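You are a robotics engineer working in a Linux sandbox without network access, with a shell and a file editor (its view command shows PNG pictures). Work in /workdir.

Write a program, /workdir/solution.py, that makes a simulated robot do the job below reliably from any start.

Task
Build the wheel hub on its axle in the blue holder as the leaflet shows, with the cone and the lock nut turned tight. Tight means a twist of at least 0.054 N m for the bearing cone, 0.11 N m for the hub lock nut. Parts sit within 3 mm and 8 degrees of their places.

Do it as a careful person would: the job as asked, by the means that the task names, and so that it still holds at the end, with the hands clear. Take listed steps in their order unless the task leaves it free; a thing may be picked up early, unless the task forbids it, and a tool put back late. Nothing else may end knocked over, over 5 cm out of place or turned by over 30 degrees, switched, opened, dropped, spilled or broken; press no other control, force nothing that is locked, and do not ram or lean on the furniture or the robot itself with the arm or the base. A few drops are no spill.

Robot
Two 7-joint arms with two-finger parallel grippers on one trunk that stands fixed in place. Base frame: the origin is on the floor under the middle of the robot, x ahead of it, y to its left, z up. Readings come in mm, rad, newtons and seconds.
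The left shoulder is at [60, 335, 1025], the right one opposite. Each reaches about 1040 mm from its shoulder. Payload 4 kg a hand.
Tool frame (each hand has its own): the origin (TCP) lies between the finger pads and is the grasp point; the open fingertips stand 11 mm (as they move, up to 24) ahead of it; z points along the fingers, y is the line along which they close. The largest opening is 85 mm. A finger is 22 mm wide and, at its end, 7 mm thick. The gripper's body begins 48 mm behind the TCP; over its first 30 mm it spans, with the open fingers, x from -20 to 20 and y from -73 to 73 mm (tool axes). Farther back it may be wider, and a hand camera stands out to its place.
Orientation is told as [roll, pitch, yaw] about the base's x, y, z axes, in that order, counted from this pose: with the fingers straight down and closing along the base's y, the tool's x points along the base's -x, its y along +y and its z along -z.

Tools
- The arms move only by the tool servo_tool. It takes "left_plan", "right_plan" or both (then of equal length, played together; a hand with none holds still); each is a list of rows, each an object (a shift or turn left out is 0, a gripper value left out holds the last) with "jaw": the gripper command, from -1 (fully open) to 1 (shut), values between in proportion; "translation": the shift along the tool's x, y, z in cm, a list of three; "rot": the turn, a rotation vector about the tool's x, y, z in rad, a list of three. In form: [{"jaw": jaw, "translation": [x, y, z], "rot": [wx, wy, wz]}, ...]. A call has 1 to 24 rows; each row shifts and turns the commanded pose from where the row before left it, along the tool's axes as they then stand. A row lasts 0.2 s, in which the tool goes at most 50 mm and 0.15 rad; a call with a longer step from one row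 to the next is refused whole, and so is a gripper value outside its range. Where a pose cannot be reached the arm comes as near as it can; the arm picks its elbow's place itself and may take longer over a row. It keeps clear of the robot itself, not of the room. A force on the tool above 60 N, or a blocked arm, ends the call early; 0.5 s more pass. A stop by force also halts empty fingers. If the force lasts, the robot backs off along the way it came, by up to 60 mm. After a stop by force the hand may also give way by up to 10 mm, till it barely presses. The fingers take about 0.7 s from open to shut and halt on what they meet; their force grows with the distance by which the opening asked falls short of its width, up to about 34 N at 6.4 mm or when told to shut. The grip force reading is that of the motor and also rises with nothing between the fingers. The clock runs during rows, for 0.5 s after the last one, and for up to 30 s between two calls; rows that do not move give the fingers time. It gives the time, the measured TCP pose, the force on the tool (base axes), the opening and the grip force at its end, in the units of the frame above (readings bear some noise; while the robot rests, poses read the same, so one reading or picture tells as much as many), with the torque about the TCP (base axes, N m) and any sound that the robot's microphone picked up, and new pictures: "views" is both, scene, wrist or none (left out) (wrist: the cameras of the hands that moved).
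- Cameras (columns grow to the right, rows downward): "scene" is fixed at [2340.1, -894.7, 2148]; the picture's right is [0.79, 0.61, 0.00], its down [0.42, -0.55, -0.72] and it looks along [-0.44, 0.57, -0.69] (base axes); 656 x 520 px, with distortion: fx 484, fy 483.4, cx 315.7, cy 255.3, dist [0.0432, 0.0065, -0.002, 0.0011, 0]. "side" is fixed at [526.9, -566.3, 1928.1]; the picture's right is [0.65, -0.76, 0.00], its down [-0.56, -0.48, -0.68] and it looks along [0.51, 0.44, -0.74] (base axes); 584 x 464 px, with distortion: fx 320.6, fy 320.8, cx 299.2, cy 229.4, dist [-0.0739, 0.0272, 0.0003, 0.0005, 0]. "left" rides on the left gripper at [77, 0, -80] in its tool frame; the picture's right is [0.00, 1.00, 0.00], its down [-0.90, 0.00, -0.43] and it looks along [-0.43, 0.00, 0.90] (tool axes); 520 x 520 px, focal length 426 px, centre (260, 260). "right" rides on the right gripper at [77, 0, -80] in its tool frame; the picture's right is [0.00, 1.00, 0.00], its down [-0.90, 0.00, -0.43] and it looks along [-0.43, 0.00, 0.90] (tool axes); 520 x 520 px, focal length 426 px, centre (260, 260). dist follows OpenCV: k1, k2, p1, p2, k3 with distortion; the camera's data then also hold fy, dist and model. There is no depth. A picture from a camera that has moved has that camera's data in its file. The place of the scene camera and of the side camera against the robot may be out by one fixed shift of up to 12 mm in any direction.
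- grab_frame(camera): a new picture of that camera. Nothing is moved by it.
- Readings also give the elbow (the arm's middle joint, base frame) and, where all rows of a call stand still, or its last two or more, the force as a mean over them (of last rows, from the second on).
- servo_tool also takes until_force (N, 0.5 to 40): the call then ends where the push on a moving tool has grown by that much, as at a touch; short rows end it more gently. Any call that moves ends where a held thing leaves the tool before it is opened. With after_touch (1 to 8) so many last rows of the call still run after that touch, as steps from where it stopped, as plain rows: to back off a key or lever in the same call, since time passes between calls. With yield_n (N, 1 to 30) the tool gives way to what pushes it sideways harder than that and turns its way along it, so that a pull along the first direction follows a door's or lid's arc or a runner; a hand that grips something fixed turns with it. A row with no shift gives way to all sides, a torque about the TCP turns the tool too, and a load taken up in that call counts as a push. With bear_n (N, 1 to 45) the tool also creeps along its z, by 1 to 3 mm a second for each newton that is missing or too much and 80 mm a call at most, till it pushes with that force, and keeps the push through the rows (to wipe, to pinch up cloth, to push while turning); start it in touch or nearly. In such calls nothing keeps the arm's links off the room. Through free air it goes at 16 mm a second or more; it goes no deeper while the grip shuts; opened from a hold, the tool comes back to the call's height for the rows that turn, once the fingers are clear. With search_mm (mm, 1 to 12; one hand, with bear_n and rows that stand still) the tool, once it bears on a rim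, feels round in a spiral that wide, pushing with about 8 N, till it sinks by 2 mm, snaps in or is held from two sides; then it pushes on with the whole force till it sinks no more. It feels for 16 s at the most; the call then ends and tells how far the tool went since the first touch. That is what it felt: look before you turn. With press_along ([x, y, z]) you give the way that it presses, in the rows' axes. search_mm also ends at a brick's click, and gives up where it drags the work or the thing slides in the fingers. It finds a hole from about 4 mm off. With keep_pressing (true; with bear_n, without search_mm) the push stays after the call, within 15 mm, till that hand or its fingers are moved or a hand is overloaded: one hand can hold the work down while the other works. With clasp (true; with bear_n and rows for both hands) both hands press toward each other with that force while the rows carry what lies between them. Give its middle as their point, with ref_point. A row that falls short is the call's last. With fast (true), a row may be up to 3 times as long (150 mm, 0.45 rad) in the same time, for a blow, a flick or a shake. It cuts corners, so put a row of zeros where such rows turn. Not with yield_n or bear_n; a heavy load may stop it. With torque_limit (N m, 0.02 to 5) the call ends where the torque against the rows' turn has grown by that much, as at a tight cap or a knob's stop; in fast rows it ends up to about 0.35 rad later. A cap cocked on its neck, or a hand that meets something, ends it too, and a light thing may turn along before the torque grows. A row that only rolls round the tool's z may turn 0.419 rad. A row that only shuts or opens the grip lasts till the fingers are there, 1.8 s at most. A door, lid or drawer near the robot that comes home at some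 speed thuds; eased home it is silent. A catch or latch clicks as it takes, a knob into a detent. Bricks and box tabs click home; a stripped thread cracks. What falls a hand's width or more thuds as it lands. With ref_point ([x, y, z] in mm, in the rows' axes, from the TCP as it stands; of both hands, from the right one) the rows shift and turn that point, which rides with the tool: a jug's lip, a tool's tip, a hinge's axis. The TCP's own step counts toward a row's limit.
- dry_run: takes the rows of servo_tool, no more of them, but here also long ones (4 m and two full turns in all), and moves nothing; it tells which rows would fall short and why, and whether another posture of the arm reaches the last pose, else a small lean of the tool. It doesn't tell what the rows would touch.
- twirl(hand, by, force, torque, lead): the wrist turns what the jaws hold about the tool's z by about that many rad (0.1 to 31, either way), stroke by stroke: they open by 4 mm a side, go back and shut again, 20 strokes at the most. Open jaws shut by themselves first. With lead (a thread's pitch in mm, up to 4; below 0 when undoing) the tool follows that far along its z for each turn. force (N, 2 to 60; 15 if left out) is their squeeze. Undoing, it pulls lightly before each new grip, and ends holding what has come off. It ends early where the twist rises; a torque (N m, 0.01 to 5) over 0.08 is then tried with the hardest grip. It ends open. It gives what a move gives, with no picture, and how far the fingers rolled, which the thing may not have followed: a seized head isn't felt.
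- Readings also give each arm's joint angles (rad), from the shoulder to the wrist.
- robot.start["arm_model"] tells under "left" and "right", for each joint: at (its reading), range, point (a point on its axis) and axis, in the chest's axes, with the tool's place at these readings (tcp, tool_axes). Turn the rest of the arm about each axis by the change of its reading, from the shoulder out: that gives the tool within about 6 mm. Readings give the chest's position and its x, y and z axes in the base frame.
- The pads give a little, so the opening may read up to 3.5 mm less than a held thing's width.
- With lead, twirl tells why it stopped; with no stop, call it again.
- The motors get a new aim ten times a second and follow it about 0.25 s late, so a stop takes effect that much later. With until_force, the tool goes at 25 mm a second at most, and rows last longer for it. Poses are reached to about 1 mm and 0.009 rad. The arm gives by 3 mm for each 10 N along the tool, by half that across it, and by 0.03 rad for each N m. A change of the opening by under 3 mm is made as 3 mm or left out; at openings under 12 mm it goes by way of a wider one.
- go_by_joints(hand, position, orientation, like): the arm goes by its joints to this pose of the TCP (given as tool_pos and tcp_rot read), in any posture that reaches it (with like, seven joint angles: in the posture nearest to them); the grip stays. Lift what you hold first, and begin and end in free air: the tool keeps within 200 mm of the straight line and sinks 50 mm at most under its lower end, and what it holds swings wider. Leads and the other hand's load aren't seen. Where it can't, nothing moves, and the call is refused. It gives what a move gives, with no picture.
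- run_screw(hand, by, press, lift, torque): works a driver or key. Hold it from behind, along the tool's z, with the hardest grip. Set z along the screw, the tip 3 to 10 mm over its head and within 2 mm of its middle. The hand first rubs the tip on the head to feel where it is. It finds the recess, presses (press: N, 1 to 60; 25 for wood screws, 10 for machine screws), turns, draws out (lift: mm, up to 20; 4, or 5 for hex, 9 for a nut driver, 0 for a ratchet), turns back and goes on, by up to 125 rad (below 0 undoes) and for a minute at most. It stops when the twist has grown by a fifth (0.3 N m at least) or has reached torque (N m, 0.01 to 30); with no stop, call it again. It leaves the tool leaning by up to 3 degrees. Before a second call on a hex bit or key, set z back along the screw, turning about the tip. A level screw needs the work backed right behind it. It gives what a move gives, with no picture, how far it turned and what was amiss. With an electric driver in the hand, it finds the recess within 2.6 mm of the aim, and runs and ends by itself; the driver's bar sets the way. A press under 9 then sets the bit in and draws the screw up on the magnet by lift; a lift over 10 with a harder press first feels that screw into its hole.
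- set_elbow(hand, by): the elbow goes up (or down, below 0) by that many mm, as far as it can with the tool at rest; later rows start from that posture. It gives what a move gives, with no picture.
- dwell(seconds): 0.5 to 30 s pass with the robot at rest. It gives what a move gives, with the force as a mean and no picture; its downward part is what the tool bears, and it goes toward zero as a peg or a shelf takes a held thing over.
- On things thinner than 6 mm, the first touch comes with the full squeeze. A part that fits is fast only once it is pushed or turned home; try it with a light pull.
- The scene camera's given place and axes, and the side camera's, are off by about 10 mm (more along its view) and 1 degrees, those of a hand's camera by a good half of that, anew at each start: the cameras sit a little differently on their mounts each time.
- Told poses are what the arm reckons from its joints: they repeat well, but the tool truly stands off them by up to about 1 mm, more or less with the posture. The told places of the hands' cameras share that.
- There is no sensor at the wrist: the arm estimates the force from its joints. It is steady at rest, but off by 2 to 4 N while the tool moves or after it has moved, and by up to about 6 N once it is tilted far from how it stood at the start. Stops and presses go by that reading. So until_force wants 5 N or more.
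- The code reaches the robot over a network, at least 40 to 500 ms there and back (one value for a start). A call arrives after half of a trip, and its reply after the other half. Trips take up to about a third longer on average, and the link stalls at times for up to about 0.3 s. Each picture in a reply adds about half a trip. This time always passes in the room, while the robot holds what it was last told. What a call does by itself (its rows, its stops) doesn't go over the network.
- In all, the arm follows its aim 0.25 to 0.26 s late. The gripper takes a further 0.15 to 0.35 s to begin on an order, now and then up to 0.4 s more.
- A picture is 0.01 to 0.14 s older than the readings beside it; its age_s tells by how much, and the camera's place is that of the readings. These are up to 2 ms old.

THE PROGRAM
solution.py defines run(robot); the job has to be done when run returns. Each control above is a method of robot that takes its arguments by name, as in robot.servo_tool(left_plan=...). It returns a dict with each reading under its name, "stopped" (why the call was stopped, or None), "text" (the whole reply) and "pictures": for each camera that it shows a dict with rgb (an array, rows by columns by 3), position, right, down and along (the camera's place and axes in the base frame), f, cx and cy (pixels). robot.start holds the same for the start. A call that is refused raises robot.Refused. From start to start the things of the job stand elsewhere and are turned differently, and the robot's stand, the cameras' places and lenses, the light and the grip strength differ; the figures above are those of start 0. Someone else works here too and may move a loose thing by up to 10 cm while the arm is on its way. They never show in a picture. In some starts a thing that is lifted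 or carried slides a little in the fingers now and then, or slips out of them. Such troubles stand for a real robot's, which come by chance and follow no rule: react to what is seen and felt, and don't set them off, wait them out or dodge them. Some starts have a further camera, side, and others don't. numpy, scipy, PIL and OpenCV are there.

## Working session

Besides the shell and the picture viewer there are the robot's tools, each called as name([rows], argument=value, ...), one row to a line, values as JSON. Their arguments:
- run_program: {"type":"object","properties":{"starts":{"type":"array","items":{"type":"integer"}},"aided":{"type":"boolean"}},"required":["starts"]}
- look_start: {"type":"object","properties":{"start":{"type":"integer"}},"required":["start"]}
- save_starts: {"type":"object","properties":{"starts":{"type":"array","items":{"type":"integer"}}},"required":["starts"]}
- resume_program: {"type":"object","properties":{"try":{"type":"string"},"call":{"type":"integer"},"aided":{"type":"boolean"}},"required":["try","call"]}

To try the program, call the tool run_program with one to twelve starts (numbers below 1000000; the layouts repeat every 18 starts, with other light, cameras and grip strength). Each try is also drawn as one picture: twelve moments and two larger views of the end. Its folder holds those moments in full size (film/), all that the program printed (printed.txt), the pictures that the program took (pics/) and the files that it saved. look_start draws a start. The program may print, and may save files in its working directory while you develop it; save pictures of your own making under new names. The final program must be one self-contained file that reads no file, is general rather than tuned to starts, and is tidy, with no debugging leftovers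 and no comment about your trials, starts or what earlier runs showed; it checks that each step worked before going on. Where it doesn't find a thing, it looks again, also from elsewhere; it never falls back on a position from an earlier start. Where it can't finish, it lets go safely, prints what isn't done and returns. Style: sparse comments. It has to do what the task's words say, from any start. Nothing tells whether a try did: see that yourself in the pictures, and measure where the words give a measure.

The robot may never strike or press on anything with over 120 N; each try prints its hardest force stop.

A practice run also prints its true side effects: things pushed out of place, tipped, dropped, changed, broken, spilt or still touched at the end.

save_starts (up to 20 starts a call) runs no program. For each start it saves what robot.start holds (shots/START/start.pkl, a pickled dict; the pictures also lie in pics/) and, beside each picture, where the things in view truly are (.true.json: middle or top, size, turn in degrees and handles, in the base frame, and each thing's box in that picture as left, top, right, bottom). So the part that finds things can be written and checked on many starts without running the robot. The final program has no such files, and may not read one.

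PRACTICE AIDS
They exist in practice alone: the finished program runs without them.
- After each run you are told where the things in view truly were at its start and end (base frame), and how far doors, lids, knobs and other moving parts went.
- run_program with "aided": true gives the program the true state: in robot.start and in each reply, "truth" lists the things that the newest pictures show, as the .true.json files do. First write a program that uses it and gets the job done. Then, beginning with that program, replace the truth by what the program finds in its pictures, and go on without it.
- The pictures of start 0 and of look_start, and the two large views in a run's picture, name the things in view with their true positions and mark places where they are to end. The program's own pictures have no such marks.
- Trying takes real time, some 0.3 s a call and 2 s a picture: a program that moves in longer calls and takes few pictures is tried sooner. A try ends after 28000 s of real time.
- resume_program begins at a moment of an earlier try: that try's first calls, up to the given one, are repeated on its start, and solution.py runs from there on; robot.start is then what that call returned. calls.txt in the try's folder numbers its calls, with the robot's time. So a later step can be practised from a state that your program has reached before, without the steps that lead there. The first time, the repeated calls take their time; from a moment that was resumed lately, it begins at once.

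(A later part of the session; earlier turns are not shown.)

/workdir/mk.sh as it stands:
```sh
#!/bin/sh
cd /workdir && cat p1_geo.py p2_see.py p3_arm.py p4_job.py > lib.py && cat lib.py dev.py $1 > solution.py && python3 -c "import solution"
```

```bash
cd /workdir && sed -n 1,420p p4_job.py
```

```text
# The job

# Each step: the part, the height of its foot over the axle's lower end once it is on, the height at which
# the fingers let it go, and how much too high it may then show.
STEPS = [(AXLE, 0, 0, 2.5), (RING, 37, 37, 3), (CAGE, 42.5, 47, 6), (SHELL, 39.7, 39.7, 3), (CAGE, 96, 110.5, 15),
         (RING, 103, 111.5, 15), (CONE, 99, 99, 9), (SPACER, 117, 122.5, 4), (NUT, 128, 128, 4)]
# The turns that bring a part home at 1 mm a turn, the twist that is asked for, and the least that will do.
THREADS = {CONE: (4, 0.14, 0.085), NUT: (6, 0.18, 0.13)}
# What it costs to hold a part upright at each of these tilts: for the holder, far down the axle, or near its tip.
TILTS = [-3.2, -0.5, -0.25, 0, 0.25, LEAN, 0.65, 1.6, 1.8, 3.2]
STEEP = [400, 100, 30, 0, 15, 30, 35, 45, 100, 400]
DEEP = [400, 110, 70, 40, 45, 0, 20, 60, 110, 400]
SHALLOW = [400, 70, 25, 10, 5, 0, 4, 40, 80, 400]

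Grasp = namedtuple("Grasp", "cost pos yaw tilt axis")


class Unfinished(Exception):
    pass


class Slipped(Exception):
    pass


class Item:
    """A loose part: where its middle is, and which way its axis points."""

    def __init__(self, part, middle, axis=UP):
        self.part, self.middle, self.axis = part, middle, axis

    def cylinders(self):
        part, rise = self.part, self.part.radius * np.hypot(*self.axis[:2])
        steps = np.linspace(-0.5, 0.5, int(part.height / 10) + 2)[:, None] * part.height
        return [(x, y, part.radius, z + rise) for x, y, z in self.middle + steps * self.axis]


def standing(part, foot):
    return Item(part, foot + part.height / 2 * UP)


def slab(middle, length, width, heading):
    points = grid([length / 2 - 5, width / 2 - 5, 0], 5)
    points[:, :2] *= [length / 2 - 5, width / 2 - 5] / np.maximum(points[:, :2].max(0), 1)
    return [(x, y, 5, z) for x, y, z in middle + points @ turn(heading * UP).T]


class Job:
    def __init__(self, robot):
        self.robot, self.arm, self.camera = robot, Arm(robot, "left"), Camera()
        self.bench, self.todo, self.held = 750.0, list(STEPS), None
        self.fixed, self.boards, self.pegs, self.stack, self.loose = [], [], [], [], []
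        # Once a part has been missed or dropped, parts are no longer taken to stand upright.
        self.upset = False

    # Getting about

    def obstacles(self, without=None):
        pegs = [peg for peg in self.pegs if not without or apart(np.array(peg[:3]), without.middle) > 3]
        return self.fixed + self.boards + pegs + [c for item in self.loose if item is not without for c in item.cylinders()]

    def relief(self, margin, without=None):
        return Relief(self.obstacles(without) + self.stack, self.bench, margin)

    def riding(self):
        """Points on the hand and on what it holds, in the tool's axes."""
        points = hand_points(self.arm.opening)
        if not self.held:
            return points
        return np.vstack([points, self.foot + (self.held.around + self.held.height / 2 * UP) @ self.part_axes.T])

    def easy_yaw(self, point, goal, tilt, about):
        """A yaw near `about` at which a point of the tool is at the goal with little strain and room round the hand."""
        relief, points = Relief(self.obstacles(), self.bench, 15), hand_points(self.arm.opening)

        def cost(yaw):
            axes = attitude(yaw, tilt)
            pos = goal - axes @ point
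            return strain(pos, yaw, tilt) + 3 * abs(yaw - about) + 2 * max(0, relief.depth(pos + points @ axes.T))

        return min([about, *outward(goal) + np.arange(-2, 2.01, 0.25)], key=cost)

    def check_hold(self):
        if self.held and (self.arm.opening < 3 or "left the tool" in (self.arm.stopped or "")):
            raise Slipped

    def travel(self, pos, yaw, tilt):
        """Goes to the pose, rising over what stands in the way."""
        if self.arm.wound_up():
            self.unwind()
        return self.pass_over(pos, yaw, tilt)

    def pass_over(self, pos, yaw, tilt):
        arm, relief, points = self.arm, self.relief(16), self.riding()
        n = int(max(apart(pos, arm.aim) / 10, abs(yaw - arm.yaw) / 0.07, abs(tilt - arm.tilt) / 0.07)) + 2
        path, yaws, tilts = (np.linspace(a, b, n) for a, b in ((arm.aim, pos), (arm.yaw, yaw), (arm.tilt, tilt)))
        need = [p[2] + relief.depth(p + points @ attitude(y, t).T) + 14 for p, y, t in zip(path, yaws, tilts)]
        steps = np.abs(np.arange(n) - np.arange(n)[:, None])
        path[:, 2] = np.maximum(path[:, 2], (need - 12 * np.maximum(steps - 2, 0)).max(1))
        poses = [(path[i], yaws[i], tilts[i]) for i in sorted({*range(0, n, 2), n - 1})] + [(pos, yaw, tilt)]
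        if path[0, 2] > arm.aim[2] + 10:
            arm.follow(poses[:1], 25)
            self.check_hold()
        arrived = arm.follow(poses[1:])
        self.check_hold()
        return arrived

    def unwind(self):
        """Brings the arm's joints back from near their ends, high over the bench."""
        pos = SHOULDER + 560 * heading_vector(outward(self.holder) - np.pi - 0.2) + 60 * UP
        debug("UNWIND", np.array(self.arm.joints))
        self.arm.move([*self.arm.aim[:2], max(self.arm.aim[2], pos[2])], step=25)
        self.pass_over(pos, self.arm.yaw, self.arm.tilt)
        self.arm.unwind(pos)
        self.check_hold()

    def picture(self):
        return View(self.robot.grab_frame(camera="left")["pictures"]["left"], self.camera, self.arm.opening)

    def look(self, eye, yaw, tilt):
        """A picture with the camera at `eye`, or as little above it as is safe."""
        axes = attitude(yaw, tilt)
        pos = eye - axes @ CAMERA_AT
        pos[2] += max(0, self.relief(16).depth(pos + self.riding() @ axes.T) + 14)
        self.travel(pos, yaw, tilt)
        return self.picture()

    def inspect(self, target, yaw, tilt, distance=170, shifts=((40, 45), (40, -45))):
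        """Close pictures of a point, with the camera shifted back and to the side."""
        axes = attitude(yaw, tilt)
        eye = target - axes @ CAMERA_AXES[:, 2] * distance
        return [self.look(eye + turn(yaw * UP) @ [back * tilt / LEAN, side, 0], yaw, tilt) for back, side in shifts]

    # Finding things

    def overview(self, across=0):
        self.arm.grip(85)
        self.above = []
        for along in (270, 110, -50, -210):
            eye = self.holder + turn(self.heading * UP) @ [along, across, 410 - 0.4 * abs(across)]
            self.above.append(self.look(eye, outward(eye), LEAN))

    def find_holder(self):
        """Sees roughly where the holder is; gives the pictures."""
        arm = self.arm
        views = [View(self.robot.start["pictures"]["left"], self.camera, arm.opening)]
        arm.move([*arm.aim[:2], max(arm.aim[2], 1055)])
        for angle in (-0.4, 0.4, 1.0, -0.9):
            if spot_holder(views, self.bench):
                break
            pos = SHOULDER + 600 * heading_vector(angle) + 35 * UP
            arm.move(pos, outward(pos), LEAN)
            views.append(self.picture())
        if not spot_holder(views, self.bench):
            raise Unfinished("the blue holder is not in sight")
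        middle, _ = spot_holder(views, self.bench)
        pos = SHOULDER + min(610, apart(middle, SHOULDER)) * heading_vector(outward(middle) - np.pi) + 30 * UP
        for spin in np.array([2.2, 1.1, 0]) * np.sign(arm.yaw - outward(arm.aim)):
            arm.move(pos, outward(pos) + spin, 0)
            views.append(self.picture())
        self.holder, heading = spot_holder(views, self.bench)
        left = outward(self.holder) - np.pi / 2
        self.heading = left + wrap(heading - left, np.pi)
        return views

    def map_bench(self):
        views = self.find_holder()
        self.overview()
        views += self.above
        self.bench, agreeing = calibrate(views, self.camera, self.bench)
        if agreeing < 100:
            raise Unfinished("the hand's camera could not be calibrated")
        pixels = np.vstack([v.logs[::4, ::4].reshape(-1, 3) for v in self.above])
        self.camera.bench_colour = np.median(pixels[pixels[:, 1] > 0.15], axis=0)
        self.holder, _ = spot_holder(views, self.bench)
        for span in (14, 2):
            self.holder, fit = locate(self.above[1:], HOLDER, self.holder, [span, span, 0], turn(self.heading * UP))
            self.heading = best_turn(self.above[1:], HOLDER, self.holder, self.heading + np.arange(-0.12, 0.12, 0.01))
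        debug("holder", self.holder, fit, np.degrees(self.heading), self.camera.mount, agreeing)
        if fit < 0.2:
            raise Unfinished("the holder's jaws were not made out")
        self.fixed = [(x, y, 9, z + 12) for x, y, z in find_leaflet(views, self.bench, self.heading)]
        self.fixed += slab(self.holder + 10 * UP, 110, 70, self.heading) + [(*self.holder[:2], 19, self.bench + 49)]
        for bolt in itertools.product((-45, 45), (-25, 25), [0]):
            self.fixed.append((*(self.holder + turn(self.heading * UP) @ bolt)[:2], 5.5, self.bench + 13))
        self.take_stock()

    def wanted(self, part):
        return sum(step[0] is part for step in self.todo)

    def take_stock(self, lost=None):
        """Maps the boards and the parts that stand upright, favouring the places where they were before."""
        self.boards = [c for board in find_boards(self.above, self.holder + 10 * UP) for c in slab(*board)]
        fixed, before, self.loose = Relief(self.fixed, self.bench, 3), self.loose, []
        for part in dict.fromkeys(step[0] for step in self.todo):
            places = [p for p in find_standing(self.above, part, self.holder, 420, self.bench)
                      if fixed.depth(p[None]) < 20]
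            known = [p for p in places if any(i.part is part and apart(p, i.middle) < 10 for i in before)]
            new = [] if part is lost else [p for p in places if not any(p is q for q in known)]
            self.loose += [standing(part, p) for p in (known + new)[:self.wanted(part)]]
        debug("stock", [(i.part.name, i.middle.round().tolist()) for i in self.loose])

    def ground(self, mistaken, without=None):
        """What a lost part may lie on. It is not looked for where other things are known to be."""
        others = [(x, y, 0.8 * r, z + 15) for item in self.loose if item is not without for x, y, r, z in item.cylinders()]
        return Relief(self.fixed + self.boards + self.stack + others
                      + [(x, y, 15, self.bench + 200) for x, y, _ in mistaken], self.bench, -2)

    def search(self, part, across, mistaken):
        """Looks over the whole bench for a part that is not where it was; gives the likeliest one in a list."""
        self.upset = True
        self.overview(across)
        if not across:
            self.take_stock(part)
        score, middle, axis = find_anyhow(self.above, part, self.holder, 420, self.ground(mistaken))
        debug("search", part.name, score, middle, axis)
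        found = [Item(part, middle, axis)] if score > 0.7 else []
        self.loose += found
        return found

    def free_spot(self):
        """A place on the bare bench, in easy reach and with room round it."""
        spots, things = self.holder + grid([240, 240, 0], 15), np.array(self.obstacles() + self.stack)
        bare = sum(weight * np.max([v.share("bare", spots, grid([size, size, 0], size / 5)) for v in self.above], 0)
                   for size, weight in ((35, 400), (70, 100)))
        room = [(apart(spot, things[:, :3]) - things[:, 2] - 0.3 * (things[:, 3] - self.bench)).min() for spot in spots]
        reach = [strain(spot + 50 * UP, outward(spot), 0.0) for spot in spots]
        return spots[np.argmax(bare + 2 * np.minimum(room, 70) - reach - 0.05 * apart(spots, self.holder))]

    def close_look(self, item, yaw, tilt, mistaken):
        """Measures the item from near by; gives the pictures, or None if it is not there."""
        part = item.part
        self.arm.grip(max(60, part.width + 24))
        if self.upset:
            distance = 160 + 1.5 * max(part.radius, part.height / 2)
            yaw = self.easy_yaw(CAMERA_AT, item.middle + distance * UP, LEAN, yaw)
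            views = self.inspect(item.middle, yaw, LEAN, distance, ((40, 50), (40, -50), (-40, 0)))
            score, middle, axis = find_anyhow(views, part, item.middle, 20, self.ground(mistaken, item))
            debug("lies", part.name, score, middle, axis)
            if score < LEAST_LIKENESS[part]:
                return None
            item.middle, item.axis = middle, -axis if part.reversible and axis[2] < 0 else axis
            foot = middle - part.height / 2 * UP
            if item.axis[2] < 0.99 or np.abs(self.bench + LEVELS - foot[2]).min() > 3:
                return views
        else:
            target = item.middle + (37 if part is AXLE else part.face[0, 2] - part.height / 2) * UP
            views = self.inspect(target, yaw, tilt, 200 if part is AXLE else 160 + 1.5 * part.radius)
            places = [p for p in find_standing(views, part, item.middle, 40, self.bench) if apart(p, item.middle) < 20]
            if not places:
                return None
            foot = places[0]
        foot[2] = self.bench + LEVELS[np.abs(self.bench + LEVELS - foot[2]).argmin()]
        item.middle, item.axis = locate(views, part.outline, foot, [2.5, 2.5, 0])[0] + part.height / 2 * UP, UP
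        return views

    def measure_holder(self):
        self.arm.grip(60)
        views = self.inspect(self.holder + 44 * UP, outward(self.holder), 0.0)
        self.holder, fit = locate(views, HOLDER_TOP, self.holder, [3, 3, 0], turn(self.heading * UP))
        debug("bore", self.holder, fit)
        self.base = self.holder + 27 * UP
        self.tip = self.base + AXLE.height * UP
        self.hub_yaw = self.easy_yaw(np.zeros(3), self.tip, LEAN, outward(self.tip))
        self.view_hub()

    def view_hub(self):
        self.arm.grip(60)
        self.hub_views = self.inspect(self.base + 121 * UP, self.hub_yaw, LEAN, 185)

    def on_axis(self, height):
        return self.base + (self.tip - self.base) * height / AXLE.height

    def measure_hub(self, part, seat):
        """Measures the axle's tip anew, and gives the place of the part that came on last."""
        tip, fit = locate(self.hub_views, tip_outline, self.base + AXLE.height * UP, [3, 3, 6 if part is AXLE else 3])
        debug("tip", tip - self.base, fit)
        if fit > 0.25:
            self.tip[:2] = tip[:2]
        place, fit = locate(self.hub_views, part.outline, self.on_axis(seat + 4), [3, 3, 8])
        debug("seen", part.name, place - self.on_axis(seat), fit)
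        return place

    # Picking up

    def pinches(self, part, tilt):
        """Where the part may lie on the pads, in the tool's axes, and what each place costs. The best comes first."""
        best = np.clip(-3 * tilt / LEAN, -4, 4), {AXLE: 12, SHELL: 11}.get(part, 5)
        across, depth = np.array(list(itertools.product((best[0], -7, 7, -9.6, 9.6), (best[1], 4, 3, 1.8, 1.2)))).T
        costs = (1.5 * abs(across - best[0]) + 2 * (best[1] - depth)
                 + 50 * ramp(np.minimum(depth, 11 - abs(across)), 3.5, 0))
        return np.c_[across, 0 * depth, tip_ahead(part.width) - depth], costs

    def plan_grip(self, item, tilt_costs, failed, flats=None):
        """The best grasp that leaves the part's axis square to the line along which the fingers close."""
        part, middle = item.part, item.middle
        tight, roomy = self.relief(2, item), self.relief(9, item)
        points = np.vstack([hand_points(part.width + gap) for gap in (0, 14)])
        yaws = outward(middle) + np.arange(-21, 22) * np.pi / 24
        if flats is not None:
            yaws = np.unique(np.round(yaws - wrap(yaws + np.pi / 2 - flats, np.pi / 3), 3))
        elif item.axis is not UP:
            yaws -= wrap(yaws[0] - np.arctan2(item.axis[1], item.axis[0]), np.pi / 24)
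        ways = []
        for yaw, tilt, sign in itertools.product(yaws, TILTS[1:7] + [0.9], (1, -1)[:1 + part.reversible]):
            ahead, aside, up = sign * item.axis @ turn(yaw * UP)
            cost = np.interp(wrap(tilt - np.arctan2(ahead, up)), TILTS, tilt_costs) + 400 * max(0, abs(aside) - 0.06)
            cost += strain(middle + (part.grip + 35 - part.height / 2) * UP, yaw, tilt)
            cost += sum(25 * ramp(abs(yaw - other), 0.7, 0.2) for other in failed)
            ways.append((cost, yaw, tilt, sign))
        best = None
        for cost, yaw, tilt, sign in sorted(ways):
            if best and cost > best.cost:
                break
            axes, axis = attitude(yaw, tilt), sign * item.axis
            for pinch, extra in zip(*self.pinches(part, tilt)):
                pos = middle + (part.grip - part.height / 2) * axis - axes @ pinch
                if not best or cost + extra < best.cost:
                    hand = pos + points @ axes.T
                    extra += np.interp(tight.depth(hand), [-0.6, 3, 100], [0, 80, 400]) + 15 * ramp(roomy.depth(hand), 0, 20)
                    if not best or cost + extra < best.cost:
                        best = Grasp(cost + extra, pos, yaw, tilt, axis)
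        return best

    def fetch(self, part, tilt_costs):
        """Finds such a part and lifts it."""
        failed, mistaken, sweeps = [], [], itertools.cycle((0, -110, 90))
        for attempt in range(12):
            items = [item for item in self.loose if item.part is part]
            if not items or attempt == 0 and len(items) < self.wanted(part):
                items = self.search(part, next(sweeps), mistaken)
            if not items:
                continue
            grasp, item = min(((self.plan_grip(i, tilt_costs, failed), i) for i in items), key=lambda way: way[0].cost)
            views = self.close_look(item, grasp.yaw, grasp.tilt, mistaken)
            debug("close", part.name, item.middle, bool(views))
            if not views:
                self.loose.remove(item)
                mistaken += [item.middle] * self.upset
                continue
            flats = None
            if part is NUT and item.axis is UP:
                flats = best_turn(views, hexagon(17, 4), item.middle, np.arange(0, np.pi / 3, 0.03))
            grasp = self.plan_grip(item, tilt_costs, failed, flats)
            debug("grip", grasp.cost, grasp.yaw - outward(item.middle), grasp.tilt, grasp.axis,
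                  (item.middle + (part.grip - part.height / 2) * grasp.axis - grasp.pos) @ attitude(grasp.yaw, grasp.tilt))
            if part is AXLE:
                block = best_turn(views, rectangle(70, 70, -73), item.middle, self.heading + np.arange(-0.78, 0.78, 0.02))
                self.axle_yaw = grasp.yaw + self.heading - block
            if self.take(item, grasp):
                return self.lift(item)
            failed.append(grasp.yaw)
            self.upset = True
        raise Unfinished(f"the {part.name} could not be found or picked up")

    def take(self, item, grasp):
        """Comes down on the item and shuts the fingers; tells whether they hold it."""
        arm, part, (_, pos, yaw, tilt, axis) = self.arm, item.part, grasp
        hover = pos + (part.below(-axis) - (part.grip - part.height / 2) * axis[2] + 22) * UP
        arm.grip(part.width + 14)
        if not self.travel(hover, yaw, tilt):
            return False
        arm.settle(np.zeros(3), hover)
        arm.move(arm.aim + pos - hover, step=3, until_force=10)
        debug("down", arm.pos - pos, arm.stopped)
        if arm.pos[2] > pos[2] + 3 or not part.width - 4 < arm.grip(0) < part.width + 3:
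            debug("missed", arm.opening)
            arm.grip(part.width + 14)
            arm.move(hover, step=10)
            return False
        axes = turn(yaw * UP) @ turn([0, np.arctan2(axis @ heading_vector(yaw), axis[2]), 0])
        self.held, self.part_axes, self.taken = part, arm.axes.T @ axes, grasp
        self.foot = arm.axes.T @ (item.middle + (part.grip - part.height / 2) * axis - part.grip * axes[:, 2] - arm.pos)
        return True

    def take_again(self, part, foot, tilt):
        """Takes hold of a part that is on the axle, or of the axle in the holder."""
        pos = foot + part.grip * UP - attitude(self.hub_yaw, tilt) @ self.pinches(part, tilt)[0][0]
        return self.take(standing(part, foot), Grasp(0, pos, self.hub_yaw, tilt, UP))

    def lift(self, item):
        arm, part, (x, y, z) = self.arm, item.part, item.middle
        self.loose.remove(item)
        if item.axis is UP and z - part.height / 2 > self.bench + 14:
            self.pegs += [(x, y, part.hole + 3, self.bench + 18), (x, y, part.hole - 1, self.bench + 24)]
        elif item.axis is UP and z - part.height / 2 > self.bench + 5 and part in (AXLE, CONE):
            self.pegs.append((x, y, 11, self.bench + (27 if part is AXLE else 18)))
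        arm.follow([(arm.aim + rise * UP, arm.yaw, arm.tilt) for rise in (2, 5, 9, 14, 20, 27, 35)])
        self.check_hold()

    # Handling the held part

    def foot_now(self):
        return self.arm.pos + self.arm.axes @ self.foot

    def upright_tilt(self):
        return np.arctan2(self.part_axes[0, 2], -self.part_axes[2, 2])

    def measure_hold(self):
        """Sees how the part really lies in the fingers; tells whether it was made out."""
        part, view = self.held, self.picture()
        outline = part.rims_from if part.height > 10 else part.outline
        pinch, step = self.foot + self.part_axes[:, 2] * part.grip, 0.02 if part is AXLE else 0.04
        fits = []
        for pitch in step * (np.arange(-42, 43) if part is SHELL and self.upset else np.arange(-15, 16)):
            axes = turn([0, pitch, 0]) @ self.part_axes
            guess = view.tcp + view.tool_axes @ (pinch - axes[:, 2] * part.grip)
            place, fit = locate([view], outline, guess, [6, 1.2, 6], view.tool_axes @ axes)
            fits.append((fit - 0.25 * min(abs(pitch), 0.25) - 0.006 * np.linalg.norm(place - guess), fit, place, axes, pitch, place - guess))
        _, fit, place, axes, pitch, shift = max(fits, key=lambda f: f[0])
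        debug("hold", part.name, fit, pitch, shift, self.arm.opening)
        if fit > 0.2:
            self.foot, self.part_axes = view.tool_axes.T @ (place - view.tcp), axes
        return fit > 0.2

    def carry(self, goal, yaw, tilt):
        return self.travel(goal - attitude(yaw, tilt) @ self.foot, yaw, tilt)

    def lower(self, goal, step=1.2, force=8):
```

```bash
cd /workdir && sed -n '421,$p' p4_job.py
```

```text
        """Lowers the held part's foot to the goal, or till it touches; gives how far it stays above."""
        self.arm.move(self.arm.aim + goal - self.foot_now(), step=step, until_force=force)
        self.check_hold()
        debug("lower", self.foot_now() - goal, self.foot_now()[2] - self.base[2], bool(self.arm.stopped))
        return self.foot_now()[2] - goal[2]

    def wiggle(self, radius):
        """Circles the held part under a light push, so that it finds its seat."""
        arm = self.arm
        spiral = [radius * t * heading_vector(4 * np.pi * t) for t in np.linspace(0, 1, 20)] + [np.zeros(3)]
        arm.follow([(arm.aim + s, arm.yaw, arm.tilt) for s in spiral], bear_n=6, press_along=(-UP @ arm.aim_axes).tolist())
        arm.resync()
        self.check_hold()
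        debug("wiggle", self.foot_now() - self.base, self.arm.stopped)

    def let_go(self):
        width, self.held = self.held.width, None
        self.arm.grip(width + 14)
        self.arm.move(self.arm.aim + 40 * UP, step=15)

    def set_aside(self):
        """Puts the held part on a free place of the bench, as upright as the hand can; the axle where it was."""
        part, self.upset = self.held, True
        if part is AXLE:
            _, pos, yaw, tilt, _ = self.taken
            self.travel(pos + 30 * UP, yaw, tilt)
        else:
            spot = self.free_spot()
            for _ in range(2):
                tilt = np.clip(self.upright_tilt(), -0.5, 0.9)
                yaw = self.easy_yaw(self.foot, spot + 30 * UP, tilt, outward(spot))
                pos = spot - attitude(yaw, tilt) @ self.foot
                pos[2] = self.bench - (self.riding() @ attitude(yaw, tilt).T)[:, 2].min()
                self.travel(pos + 20 * UP, yaw, tilt)
                self.measure_hold()
        debug("aside", part.name, pos, tilt, self.upright_tilt())
        self.lower(self.foot_now() + (pos[2] - 7 - self.arm.pos[2]) * UP)
        axis = self.arm.axes @ self.part_axes[:, 2]
        item = Item(part, self.foot_now() + part.height / 2 * axis, axis)
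        self.let_go()
        self.loose.append(item)

    def after_slip(self):
        """Clears the hand; tells whether the part was lost over the holder."""
        near = apart(self.foot_now(), self.holder) < 20
        debug("SLIP", self.held.name, self.foot_now(), self.foot_now() - self.base, self.arm.opening)
        self.upset = True
        self.let_go()
        return near

    def engage(self, release):
        """Starts the held part on the axle, or the axle in the bore; tries round about where it stands on a rim."""
        arm, part = self.arm, self.held
        mouth, depth = self.base + 17 * UP if part is AXLE else self.tip, 14 if part is SHELL else 10
        for shift in [np.zeros(3)] * 2 + [r * heading_vector(a * np.pi / 3) for r in (1.8, 3.2) for a in range(6)]:
            tilt = self.upright_tilt()
            if not TILTS[1] < tilt < TILTS[-2]:
                return False
            yaw = self.easy_yaw(self.foot, self.on_axis(release), tilt, outward(mouth) if part is AXLE else self.hub_yaw)
            if part is AXLE:
                yaw += wrap(self.axle_yaw - yaw, np.pi / 3)
            self.carry(mouth + 20 * UP + 40 * heading_vector(yaw), yaw, tilt)
            if not self.measure_hold():
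                return False
            if abs(self.upright_tilt() - tilt) > 0.3:
                continue
            self.carry(mouth + shift + 4 * UP, yaw, self.upright_tilt())
            arm.settle(self.foot, mouth + shift + 3 * UP)
            self.check_hold()
            if self.lower(mouth + shift - depth * UP) < depth - 5:
                return True
            arm.move(arm.aim + 8 * UP, step=4)
            self.check_hold()
        return False

    # The steps

    def clear_holder(self):
        """Moves a cone out of the way that the built hub would shut in."""
        for _ in range(3):
            if any(item.part is CONE and apart(item.middle, self.holder) < 75 for item in self.loose):
                try:
                    self.fetch(CONE, STEEP)
                    self.set_aside()
                except Slipped:
                    self.after_slip()
                    self.search(CONE, 0, [])

    def sink_axle(self):
        """Lowers the axle into the bore, turning it to and fro till its nut goes between the jaws."""
        arm = self.arm
        for twist in (0.16, 0.16, -0.48, -0.16, -0.16, -0.16, -0.16, -0.16, 0):
            if self.lower(self.base - 3 * UP) < 5.5:
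                break
            arm.move(arm.aim + 3 * UP, step=3)
            axes = attitude(arm.yaw + twist, arm.tilt)
            arm.move(arm.aim + (arm.aim_axes - axes) @ self.foot, arm.yaw + twist)
            self.check_hold()

    def slide_down(self, release):
        """Leads the held part down the axle, as far as the hand has room."""
        arm = self.arm
        if abs(arm.tilt - LEAN) > 0.12:
            release = max(release, (90 if arm.tilt < LEAN else 55) - self.held.grip)
        hand = self.on_axis(release) + (hand_points(arm.opening) - self.foot) @ arm.axes.T
        goal = self.on_axis(release + max(0, Relief(self.obstacles(), self.bench, 4).depth(hand) + 5))
        if 100 < release < 115:
            goal[:2] = self.cup[:2]
        if self.foot_now()[2] > goal[2] + 15:
            self.lower(self.on_axis(goal[2] - self.base[2] + 12), step=4, force=10)
        if self.lower(goal - 2.5 * UP) > 5.5:
            self.wiggle(1.8)

    def put_on(self, part, seat, release, slack):
        before, place = self.hub_views, None
        for _ in range(8):
            sure = False
            try:
                if place is None:
                    self.fetch(part, STEEP if part is AXLE else DEEP if seat + part.grip < 90 else SHALLOW)
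                    if not self.engage(release):
                        self.set_aside()
                        continue
                if place is None or self.take_again(part, place, 0.0 if part is AXLE else LEAN):
                    self.sink_axle() if part is AXLE else self.slide_down(release)
                    self.let_go()
                    sure = True
            except Slipped:
                if not self.after_slip():
                    continue
            self.stack.append((*self.base[:2], part.width / 2 + 1, self.base[2] + seat + part.height))
            self.view_hub()
            points = self.on_axis(seat) + (SHAFT if part is AXLE else part.face)
            change = np.median([np.linalg.norm(a.looks(points) - b.looks(points), axis=1)
                                for a, b in zip(before, self.hub_views)])
            debug("change", change)
            place = self.measure_hub(part, seat) if change > (0.15 if sure else 0.25) else None
            if place is not None and place[2] < self.base[2] + seat + slack:
                if part is SHELL:
                    self.cup = place
                return
        raise Unfinished(f"the {part.name} would not go to its place")

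    def twirl(self, pos, angle, torque):
        """Turns what stands between the fingers; gives the turns made, and whether the twist stopped them."""
        arm = self.arm
        arm.move(pos, tilt=0.0, step=8)
        arm.settle(np.zeros(3), pos)
        reply = self.robot.twirl(hand="left", by=angle, lead=float(np.sign(angle)), torque=torque)
        arm.note(reply)
        arm.jaw = 1 - 2 * arm.opening / 85
        arm.resync()
        debug("twirl", arm.pos - pos, arm.yaw - outward(pos), arm.opening, arm.stopped, reply["fingers rolled"])
        return abs(reply["fingers rolled"]) / (2 * np.pi), "twist" in (arm.stopped or "")

    def screw_down(self, part, start):
        arm, (needed, torque, least) = self.arm, THREADS[part]
        seat = start - needed
        for _ in range(4):
            pos = self.on_axis(seat + part.height - 5.5) + tip_ahead(part.width) * UP
            arm.grip(part.width + 12)
            self.travel(pos + 35 * UP, outward(pos), 0.0)
            total = stops = 0
            while stops < 2 and total < needed + 2.5:
                turns, stopped = self.twirl(pos, 2 * np.pi, torque)
                total, stops = total + max(turns, 0.2), (stops + 1) * stopped
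            arm.move(arm.aim + 40 * UP, step=15)
            self.view_hub()
            place = self.measure_hub(part, seat)
            home = place[2] < self.base[2] + seat + 2.2
            if home and stops == 2:
                return
            if home:
                torque = max(least, 0.8 * torque)
            elif self.take_again(part, place, 0.0):
                if stops:
                    self.twirl(arm.aim, -2 * np.pi, 0.25)
                else:
                    self.wiggle(2.5)
                self.let_go()
        raise Unfinished(f"the {part.name} did not come tight")

    def build(self):
        Arm(self.robot, "right").move([380, -450, 1100])
        self.map_bench()
        self.measure_holder()
        self.clear_holder()
        while self.todo:
            part, seat, release, slack = self.todo[0]
            self.put_on(part, seat, release, slack)
            if part in THREADS:
                self.screw_down(part, seat)
            self.todo.pop(0)

    def withdraw(self):
        try:
            if self.held:
                self.set_aside()
        except Slipped:
            self.after_slip()
        self.arm.move([*self.arm.aim[:2], max(self.arm.aim[2], self.bench + 310)], step=25)


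def run(robot):
    job = Job(robot)
    try:
        job.build()
        print("The hub is built, with the cone and the lock nut tight.")
    except (Unfinished, Slipped, robot.Refused) as trouble:
        print(f"Stopped: {trouble}. Not done: {', '.join(step[0].name for step in job.todo)}.")
    job.withdraw()
```

```bash
cd /workdir && ./mk.sh && cat ld.py && ls runs | tail -20
```

```text
import pickle, glob, re, numpy as np, cv2, lib
from lib import *
np.set_printoptions(precision=2, suppress=True, linewidth=220)
lib.debug = lambda *a: None
def load(run, n):
    d = pickle.load(open(f"{run}/v{n:03d}.pkl", "rb"))
    p = dict(d["pic"]); p["rgb"] = cv2.imdecode(p["rgb"], 1)
    c = Camera(); c.mount = d["mount"]; c.bench_colour = d["colour"]
    v = View(p, c, d["opening"]); v.d = d
    return v
def events(run, word):
    out = []
    for l in open(f"{run}/printed.txt"):
        m = re.match(r"\[(\d+) \d+s\] " + word + r"\b ?(.*)", l)
        if m: out.append((int(m[1]), m[2]))
    return out
def shots(run): return sorted(int(f[-7:-4]) for f in glob.glob(run + "/v???.pkl"))
def last(run, n, k=2): return [load(run, m) for m in [m for m in shots(run) if m <= n][-k:]]
def crop(v, p, r=70, s=2):
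    x, y = v.project(p).astype(int); im = cv2.copyMakeBorder(v.rgb, r+200, r+200, r+200, r+200, 0)
    return cv2.resize(im[y+200:y+200+2*r, x+200:x+200+2*r], None, fx=s, fy=s, interpolation=cv2.INTER_CUBIC)
def save(name, rows):
    w = max(sum(i.shape[1] for i in r) for r in rows)
    im = np.vstack([np.pad(np.hstack(r), ((0,0),(0,w-sum(i.shape[1] for i in r)),(0,0))) for r in rows])
    cv2.imwrite(name, im[..., ::-1])

def truth_at(run, n):
    """Latest printed truth lines up to call n: list of dict."""
    out = []
    for l in open(f"{run}/printed.txt"):
        m = re.match(r"\[(\d+) \d+s\]    T ([a-z ]+) (\[.*?\]) (\S+) (\d+) ", l)
        if m and int(m[1]) == n: out.append(dict(name=m[2], centre=np.array(eval(m[3])), tilt=int(m[5])))
    return out
024_start100
024_start101
024_start102
024_start103
024_start105
024_start107
024_start108
024_start110
024_start112
024_start114
024_start14
024_start5
025_start200
025_start201
025_start203
025_start205
025_start206
025_start210
025_start211
025_start213
```

run_program(starts=[7,13,5,14], aided=true)

```text
start 7: the program crashed; ended at 36 s after 17 calls; force stops 0; side effects: none; picture: runs/026_start7/film.png
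truly, at the start (base frame, mm): hub axle middle [367.0, 426.0, 833.0], turned -33.0 degrees; dust ring middle [532.0, 274.0, 770.0], turned -45.0 degrees; ball cage middle [568.0, 309.0, 771.0], turned -45.0 degrees; hub shell middle [522.0, 578.0, 783.0], turned 141.0 degrees; dust ring middle [567.0, 238.0, 770.0], turned -45.0 degrees; bearing cone middle [639.0, 490.0, 761.0], turned -99.0 degrees; axle block middle [367.0, 426.0, 764.0], turned -33.0 degrees; leaflet middle [298.0, 761.0, 883.0], turned -46.0 degrees; hub parts board middle [603.0, 273.0, 762.0], turned -45.0 degrees
truly, at the end (base frame, mm): hub axle middle [367.0, 426.0, 833.0], turned -33.0 degrees; dust ring middle [532.0, 274.0, 770.0], turned -45.0 degrees; ball cage middle [568.0, 309.0, 771.0], turned -45.0 degrees; hub shell middle [522.0, 578.0, 783.0], turned 141.0 degrees; ball cage middle [603.0, 273.0, 771.0], turned -45.0 degrees; dust ring middle [567.0, 238.0, 770.0], turned -45.0 degrees; brass spacer middle [603.0, 203.0, 770.0], turned -45.0 degrees; bearing cone middle [639.0, 490.0, 761.0], turned -99.0 degrees; hub lock nut middle [638.0, 238.0, 772.0], turned -45.0 degrees; hub parts board middle [603.0, 273.0, 762.0], turned -45.0 degrees; hand brush middle [849.0, 212.0, 789.0], turned 50.0 degrees; axle block middle [367.0, 426.0, 764.0], turned -33.0 degrees
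[17 35s] holder [485.28 454.97 750.45] 0.589 134.547 [ 0.39  3.17  6.27 -0.01  0.   -0.01] 1614
[17 35s] END 25.45 [-0.92 -0.18 -0.45  1.67 -0.08  0.72 -0.15] [-0.31  0.26  0.04  2.11  0.19  0.78  0.11] 279
Traceback (most recent call last):
  File "solution.py", line 1273, in run
    try: _run(_Robot(robot))
         ~~~~^^^^^^^^^^^^^^^
  File "solution.py", line 1216, in run
    job.build()
    ~~~~~~~~~^^
  File "solution.py", line 1194, in build
    self.map_bench()
    ~~~~~~~~~~~~~~^^
  File "solution.py", line 773, in map_bench
    self.fixed += slab(self.holder + 10 * UP, 110, 70, self.heading) + [(*self.holder[:2], 19, self.bench + 49)]
                  ~~~~^^^^^^^^^^^^^^^^^^^^^^^^^^^^^^^^^^^^^^^^^^^^^^
  File "solution.py", line 634, in slab
    points[:, :2] *= [length / 2 - 5, width / 2 - 5] / np.maximum(points[:, :2].max(0), 1)
numpy._core._exceptions._UFuncOutputCastingError: Cannot cast ufunc 'multiply' output from dtype('float64') to dtype('int64') with casting rule 'same_kind'

start 13: the program crashed; ended at 29 s after 17 calls; force stops 0; side effects: none; picture: runs/026_start13/film.png
truly, at the start (base frame, mm): hub axle middle [306.0, 482.0, 833.0], turned -45.0 degrees; dust ring middle [586.0, 333.0, 770.0], turned -23.0 degrees; ball cage middle [606.0, 379.0, 771.0], turned -23.0 degrees; hub shell middle [477.0, 564.0, 783.0], turned 105.0 degrees; ball cage middle [652.0, 359.0, 771.0], turned -23.0 degrees; dust ring middle [633.0, 313.0, 770.0], turned -23.0 degrees; brass spacer middle [679.0, 294.0, 770.0], turned -23.0 degrees; bearing cone middle [451.0, 363.0, 761.0], turned -57.0 degrees; hub lock nut middle [698.0, 340.0, 772.0], turned -23.0 degrees; axle block middle [306.0, 482.0, 764.0], turned -45.0 degrees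; leaflet middle [283.0, 810.0, 883.0], turned -41.0 degrees
truly, at the end (base frame, mm): hub axle middle [306.0, 482.0, 833.0], turned -45.0 degrees; dust ring middle [586.0, 333.0, 770.0], turned -23.0 degrees; ball cage middle [606.0, 379.0, 771.0], turned -23.0 degrees; hub shell middle [477.0, 564.0, 783.0], turned 105.0 degrees; ball cage middle [652.0, 359.0, 771.0], turned -23.0 degrees; dust ring middle [633.0, 313.0, 770.0], turned -23.0 degrees; brass spacer middle [679.0, 294.0, 770.0], turned -23.0 degrees; bearing cone middle [451.0, 363.0, 761.0], turned -57.0 degrees; hub lock nut middle [698.0, 340.0, 772.0], turned -23.0 degrees; hub parts board middle [652.0, 359.0, 762.0], turned -23.0 degrees; hand brush middle [849.0, 212.0, 789.0], turned 50.0 degrees; axle block middle [306.0, 482.0, 764.0], turned -45.0 degrees
[17 29s] holder [484.23 457.11 749.55] 0.556 134.884 [-4.61  3.11 -5.68 -0.01  0.01 -0.01] 1415
[17 29s] END 23.917 [-1.18 -0.18 -0.72  1.68 -0.15  0.73 -0.25] [-0.53  0.29 -0.16  2.1   0.31  0.78  0.18] 278
Traceback (most recent call last):
  File "solution.py", line 1273, in run
    try: _run(_Robot(robot))
         ~~~~^^^^^^^^^^^^^^^
  File "solution.py", line 1216, in run
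    job.build()
    ~~~~~~~~~^^
  File "solution.py", line 1194, in build
    self.map_bench()
    ~~~~~~~~~~~~~~^^
  File "solution.py", line 773, in map_bench
    self.fixed += slab(self.holder + 10 * UP, 110, 70, self.heading) + [(*self.holder[:2], 19, self.bench + 49)]
                  ~~~~^^^^^^^^^^^^^^^^^^^^^^^^^^^^^^^^^^^^^^^^^^^^^^
  File "solution.py", line 634, in slab
    points[:, :2] *= [length / 2 - 5, width / 2 - 5] / np.maximum(points[:, :2].max(0), 1)
numpy._core._exceptions._UFuncOutputCastingError: Cannot cast ufunc 'multiply' output from dtype('float64') to dtype('int64') with casting rule 'same_kind'

start 5: the program crashed; ended at 33 s after 17 calls; force stops 0; side effects: none; picture: runs/026_start5/film.png
truly, at the start (base frame, mm): hub axle middle [700.0, 214.0, 833.0], turned -112.0 degrees; dust ring middle [676.0, -70.0, 770.0], turned -70.0 degrees; ball cage middle [723.0, -53.0, 771.0], turned -70.0 degrees; hub shell middle [566.0, 130.0, 783.0], turned 164.0 degrees; ball cage middle [740.0, -100.0, 771.0], turned -70.0 degrees; dust ring middle [692.0, -117.0, 770.0], turned -70.0 degrees; brass spacer middle [709.0, -164.0, 770.0], turned -70.0 degrees; bearing cone middle [698.0, 79.0, 771.0], turned 30.0 degrees; hub lock nut middle [756.0, -148.0, 772.0], turned -70.0 degrees
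truly, at the end (base frame, mm): hub axle middle [700.0, 214.0, 833.0], turned -112.0 degrees; dust ring middle [676.0, -70.0, 770.0], turned -70.0 degrees; ball cage middle [723.0, -53.0, 771.0], turned -70.0 degrees; hub shell middle [566.0, 130.0, 783.0], turned 164.0 degrees; ball cage middle [740.0, -100.0, 771.0], turned -70.0 degrees; dust ring middle [692.0, -117.0, 770.0], turned -70.0 degrees; brass spacer middle [709.0, -164.0, 770.0], turned -70.0 degrees; bearing cone middle [698.0, 79.0, 771.0], turned 30.0 degrees; hub lock nut middle [756.0, -148.0, 772.0], turned -70.0 degrees; hub parts board middle [740.0, -100.0, 762.0], turned -70.0 degrees; hand brush middle [750.0, -350.0, 789.0], turned 5.0 degrees; axle block middle [700.0, 214.0, 764.0], turned -112.0 degrees
[17 32s] holder [664.95  81.02 749.71] 0.53 90.143 [ 0.22 -2.47 -6.08 -0.01 -0.   -0.01] 2221
[17 32s] END 24.976 [ 0.07  0.32 -0.03  0.93 -0.09  0.8  -0.  ] [0.63 0.7  0.16 1.55 0.02 1.04 0.09] 295
Traceback (most recent call last):
  File "solution.py", line 1273, in run
    try: _run(_Robot(robot))
         ~~~~^^^^^^^^^^^^^^^
  File "solution.py", line 1216, in run
    job.build()
    ~~~~~~~~~^^
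  File "solution.py", line 1194, in build
    self.map_bench()
    ~~~~~~~~~~~~~~^^
  File "solution.py", line 773, in map_bench
    self.fixed += slab(self.holder + 10 * UP, 110, 70, self.heading) + [(*self.holder[:2], 19, self.bench + 49)]
                  ~~~~^^^^^^^^^^^^^^^^^^^^^^^^^^^^^^^^^^^^^^^^^^^^^^
  File "solution.py", line 634, in slab
    points[:, :2] *= [length / 2 - 5, width / 2 - 5] / np.maximum(points[:, :2].max(0), 1)
numpy._core._exceptions._UFuncOutputCastingError: Cannot cast ufunc 'multiply' output from dtype('float64') to dtype('int64') with casting rule 'same_kind'

start 14: the program crashed; ended at 29 s after 17 calls; force stops 0; side effects: none; picture: runs/026_start14/film.png
truly, at the start (base frame, mm): hub axle middle [338.0, 460.0, 833.0], turned -31.0 degrees; dust ring middle [492.0, 359.0, 770.0], turned -69.0 degrees; ball cage middle [538.0, 376.0, 771.0], turned -69.0 degrees; hub shell middle [551.0, 601.0, 783.0], turned 5.0 degrees; ball cage middle [556.0, 330.0, 771.0], turned -69.0 degrees; dust ring middle [509.0, 312.0, 770.0], turned -69.0 degrees; brass spacer middle [527.0, 265.0, 770.0], turned -69.0 degrees; bearing cone middle [458.0, 455.0, 771.0], turned -171.0 degrees; hub lock nut middle [574.0, 283.0, 772.0], turned -69.0 degrees; axle block middle [338.0, 460.0, 764.0], turned -31.0 degrees; hub parts board middle [556.0, 330.0, 762.0], turned -69.0 degrees
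truly, at the end (base frame, mm): hub axle middle [338.0, 460.0, 833.0], turned -31.0 degrees; dust ring middle [492.0, 359.0, 770.0], turned -69.0 degrees; ball cage middle [538.0, 376.0, 771.0], turned -69.0 degrees; hub shell middle [551.0, 601.0, 783.0], turned 5.0 degrees; ball cage middle [556.0, 330.0, 771.0], turned -69.0 degrees; dust ring middle [509.0, 312.0, 770.0], turned -69.0 degrees; brass spacer middle [527.0, 265.0, 770.0], turned -69.0 degrees; bearing cone middle [458.0, 455.0, 771.0], turned -171.0 degrees; hub lock nut middle [574.0, 283.0, 772.0], turned -69.0 degrees; hub parts board middle [556.0, 330.0, 762.0], turned -69.0 degrees; hand brush middle [813.0, 248.0, 789.0], turned 50.0 degrees; axle block middle [338.0, 460.0, 764.0], turned -31.0 degrees
[17 29s] holder [450.4  491.13 749.98] 0.611 134.387 [ 2.8  -0.63 11.77  0.01  0.01 -0.01] 2696
[17 29s] END 22.637 [-0.62 -0.19 -0.07  1.77  0.    0.73 -0.12] [-0.09  0.16  0.39  2.11  0.12  0.75  0.01] 280
Traceback (most recent call last):
  File "solution.py", line 1273, in run
    try: _run(_Robot(robot))
         ~~~~^^^^^^^^^^^^^^^
  File "solution.py", line 1216, in run
    job.build()
    ~~~~~~~~~^^
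  File "solution.py", line 1194, in build
    self.map_bench()
    ~~~~~~~~~~~~~~^^
  File "solution.py", line 773, in map_bench
    self.fixed += slab(self.holder + 10 * UP, 110, 70, self.heading) + [(*self.holder[:2], 19, self.bench + 49)]
                  ~~~~^^^^^^^^^^^^^^^^^^^^^^^^^^^^^^^^^^^^^^^^^^^^^^
  File "solution.py", line 634, in slab
    points[:, :2] *= [length / 2 - 5, width / 2 - 5] / np.maximum(points[:, :2].max(0), 1)
numpy._core._exceptions._UFuncOutputCastingError: Cannot cast ufunc 'multiply' output from dtype('float64') to dtype('int64') with casting rule 'same_kind'
```

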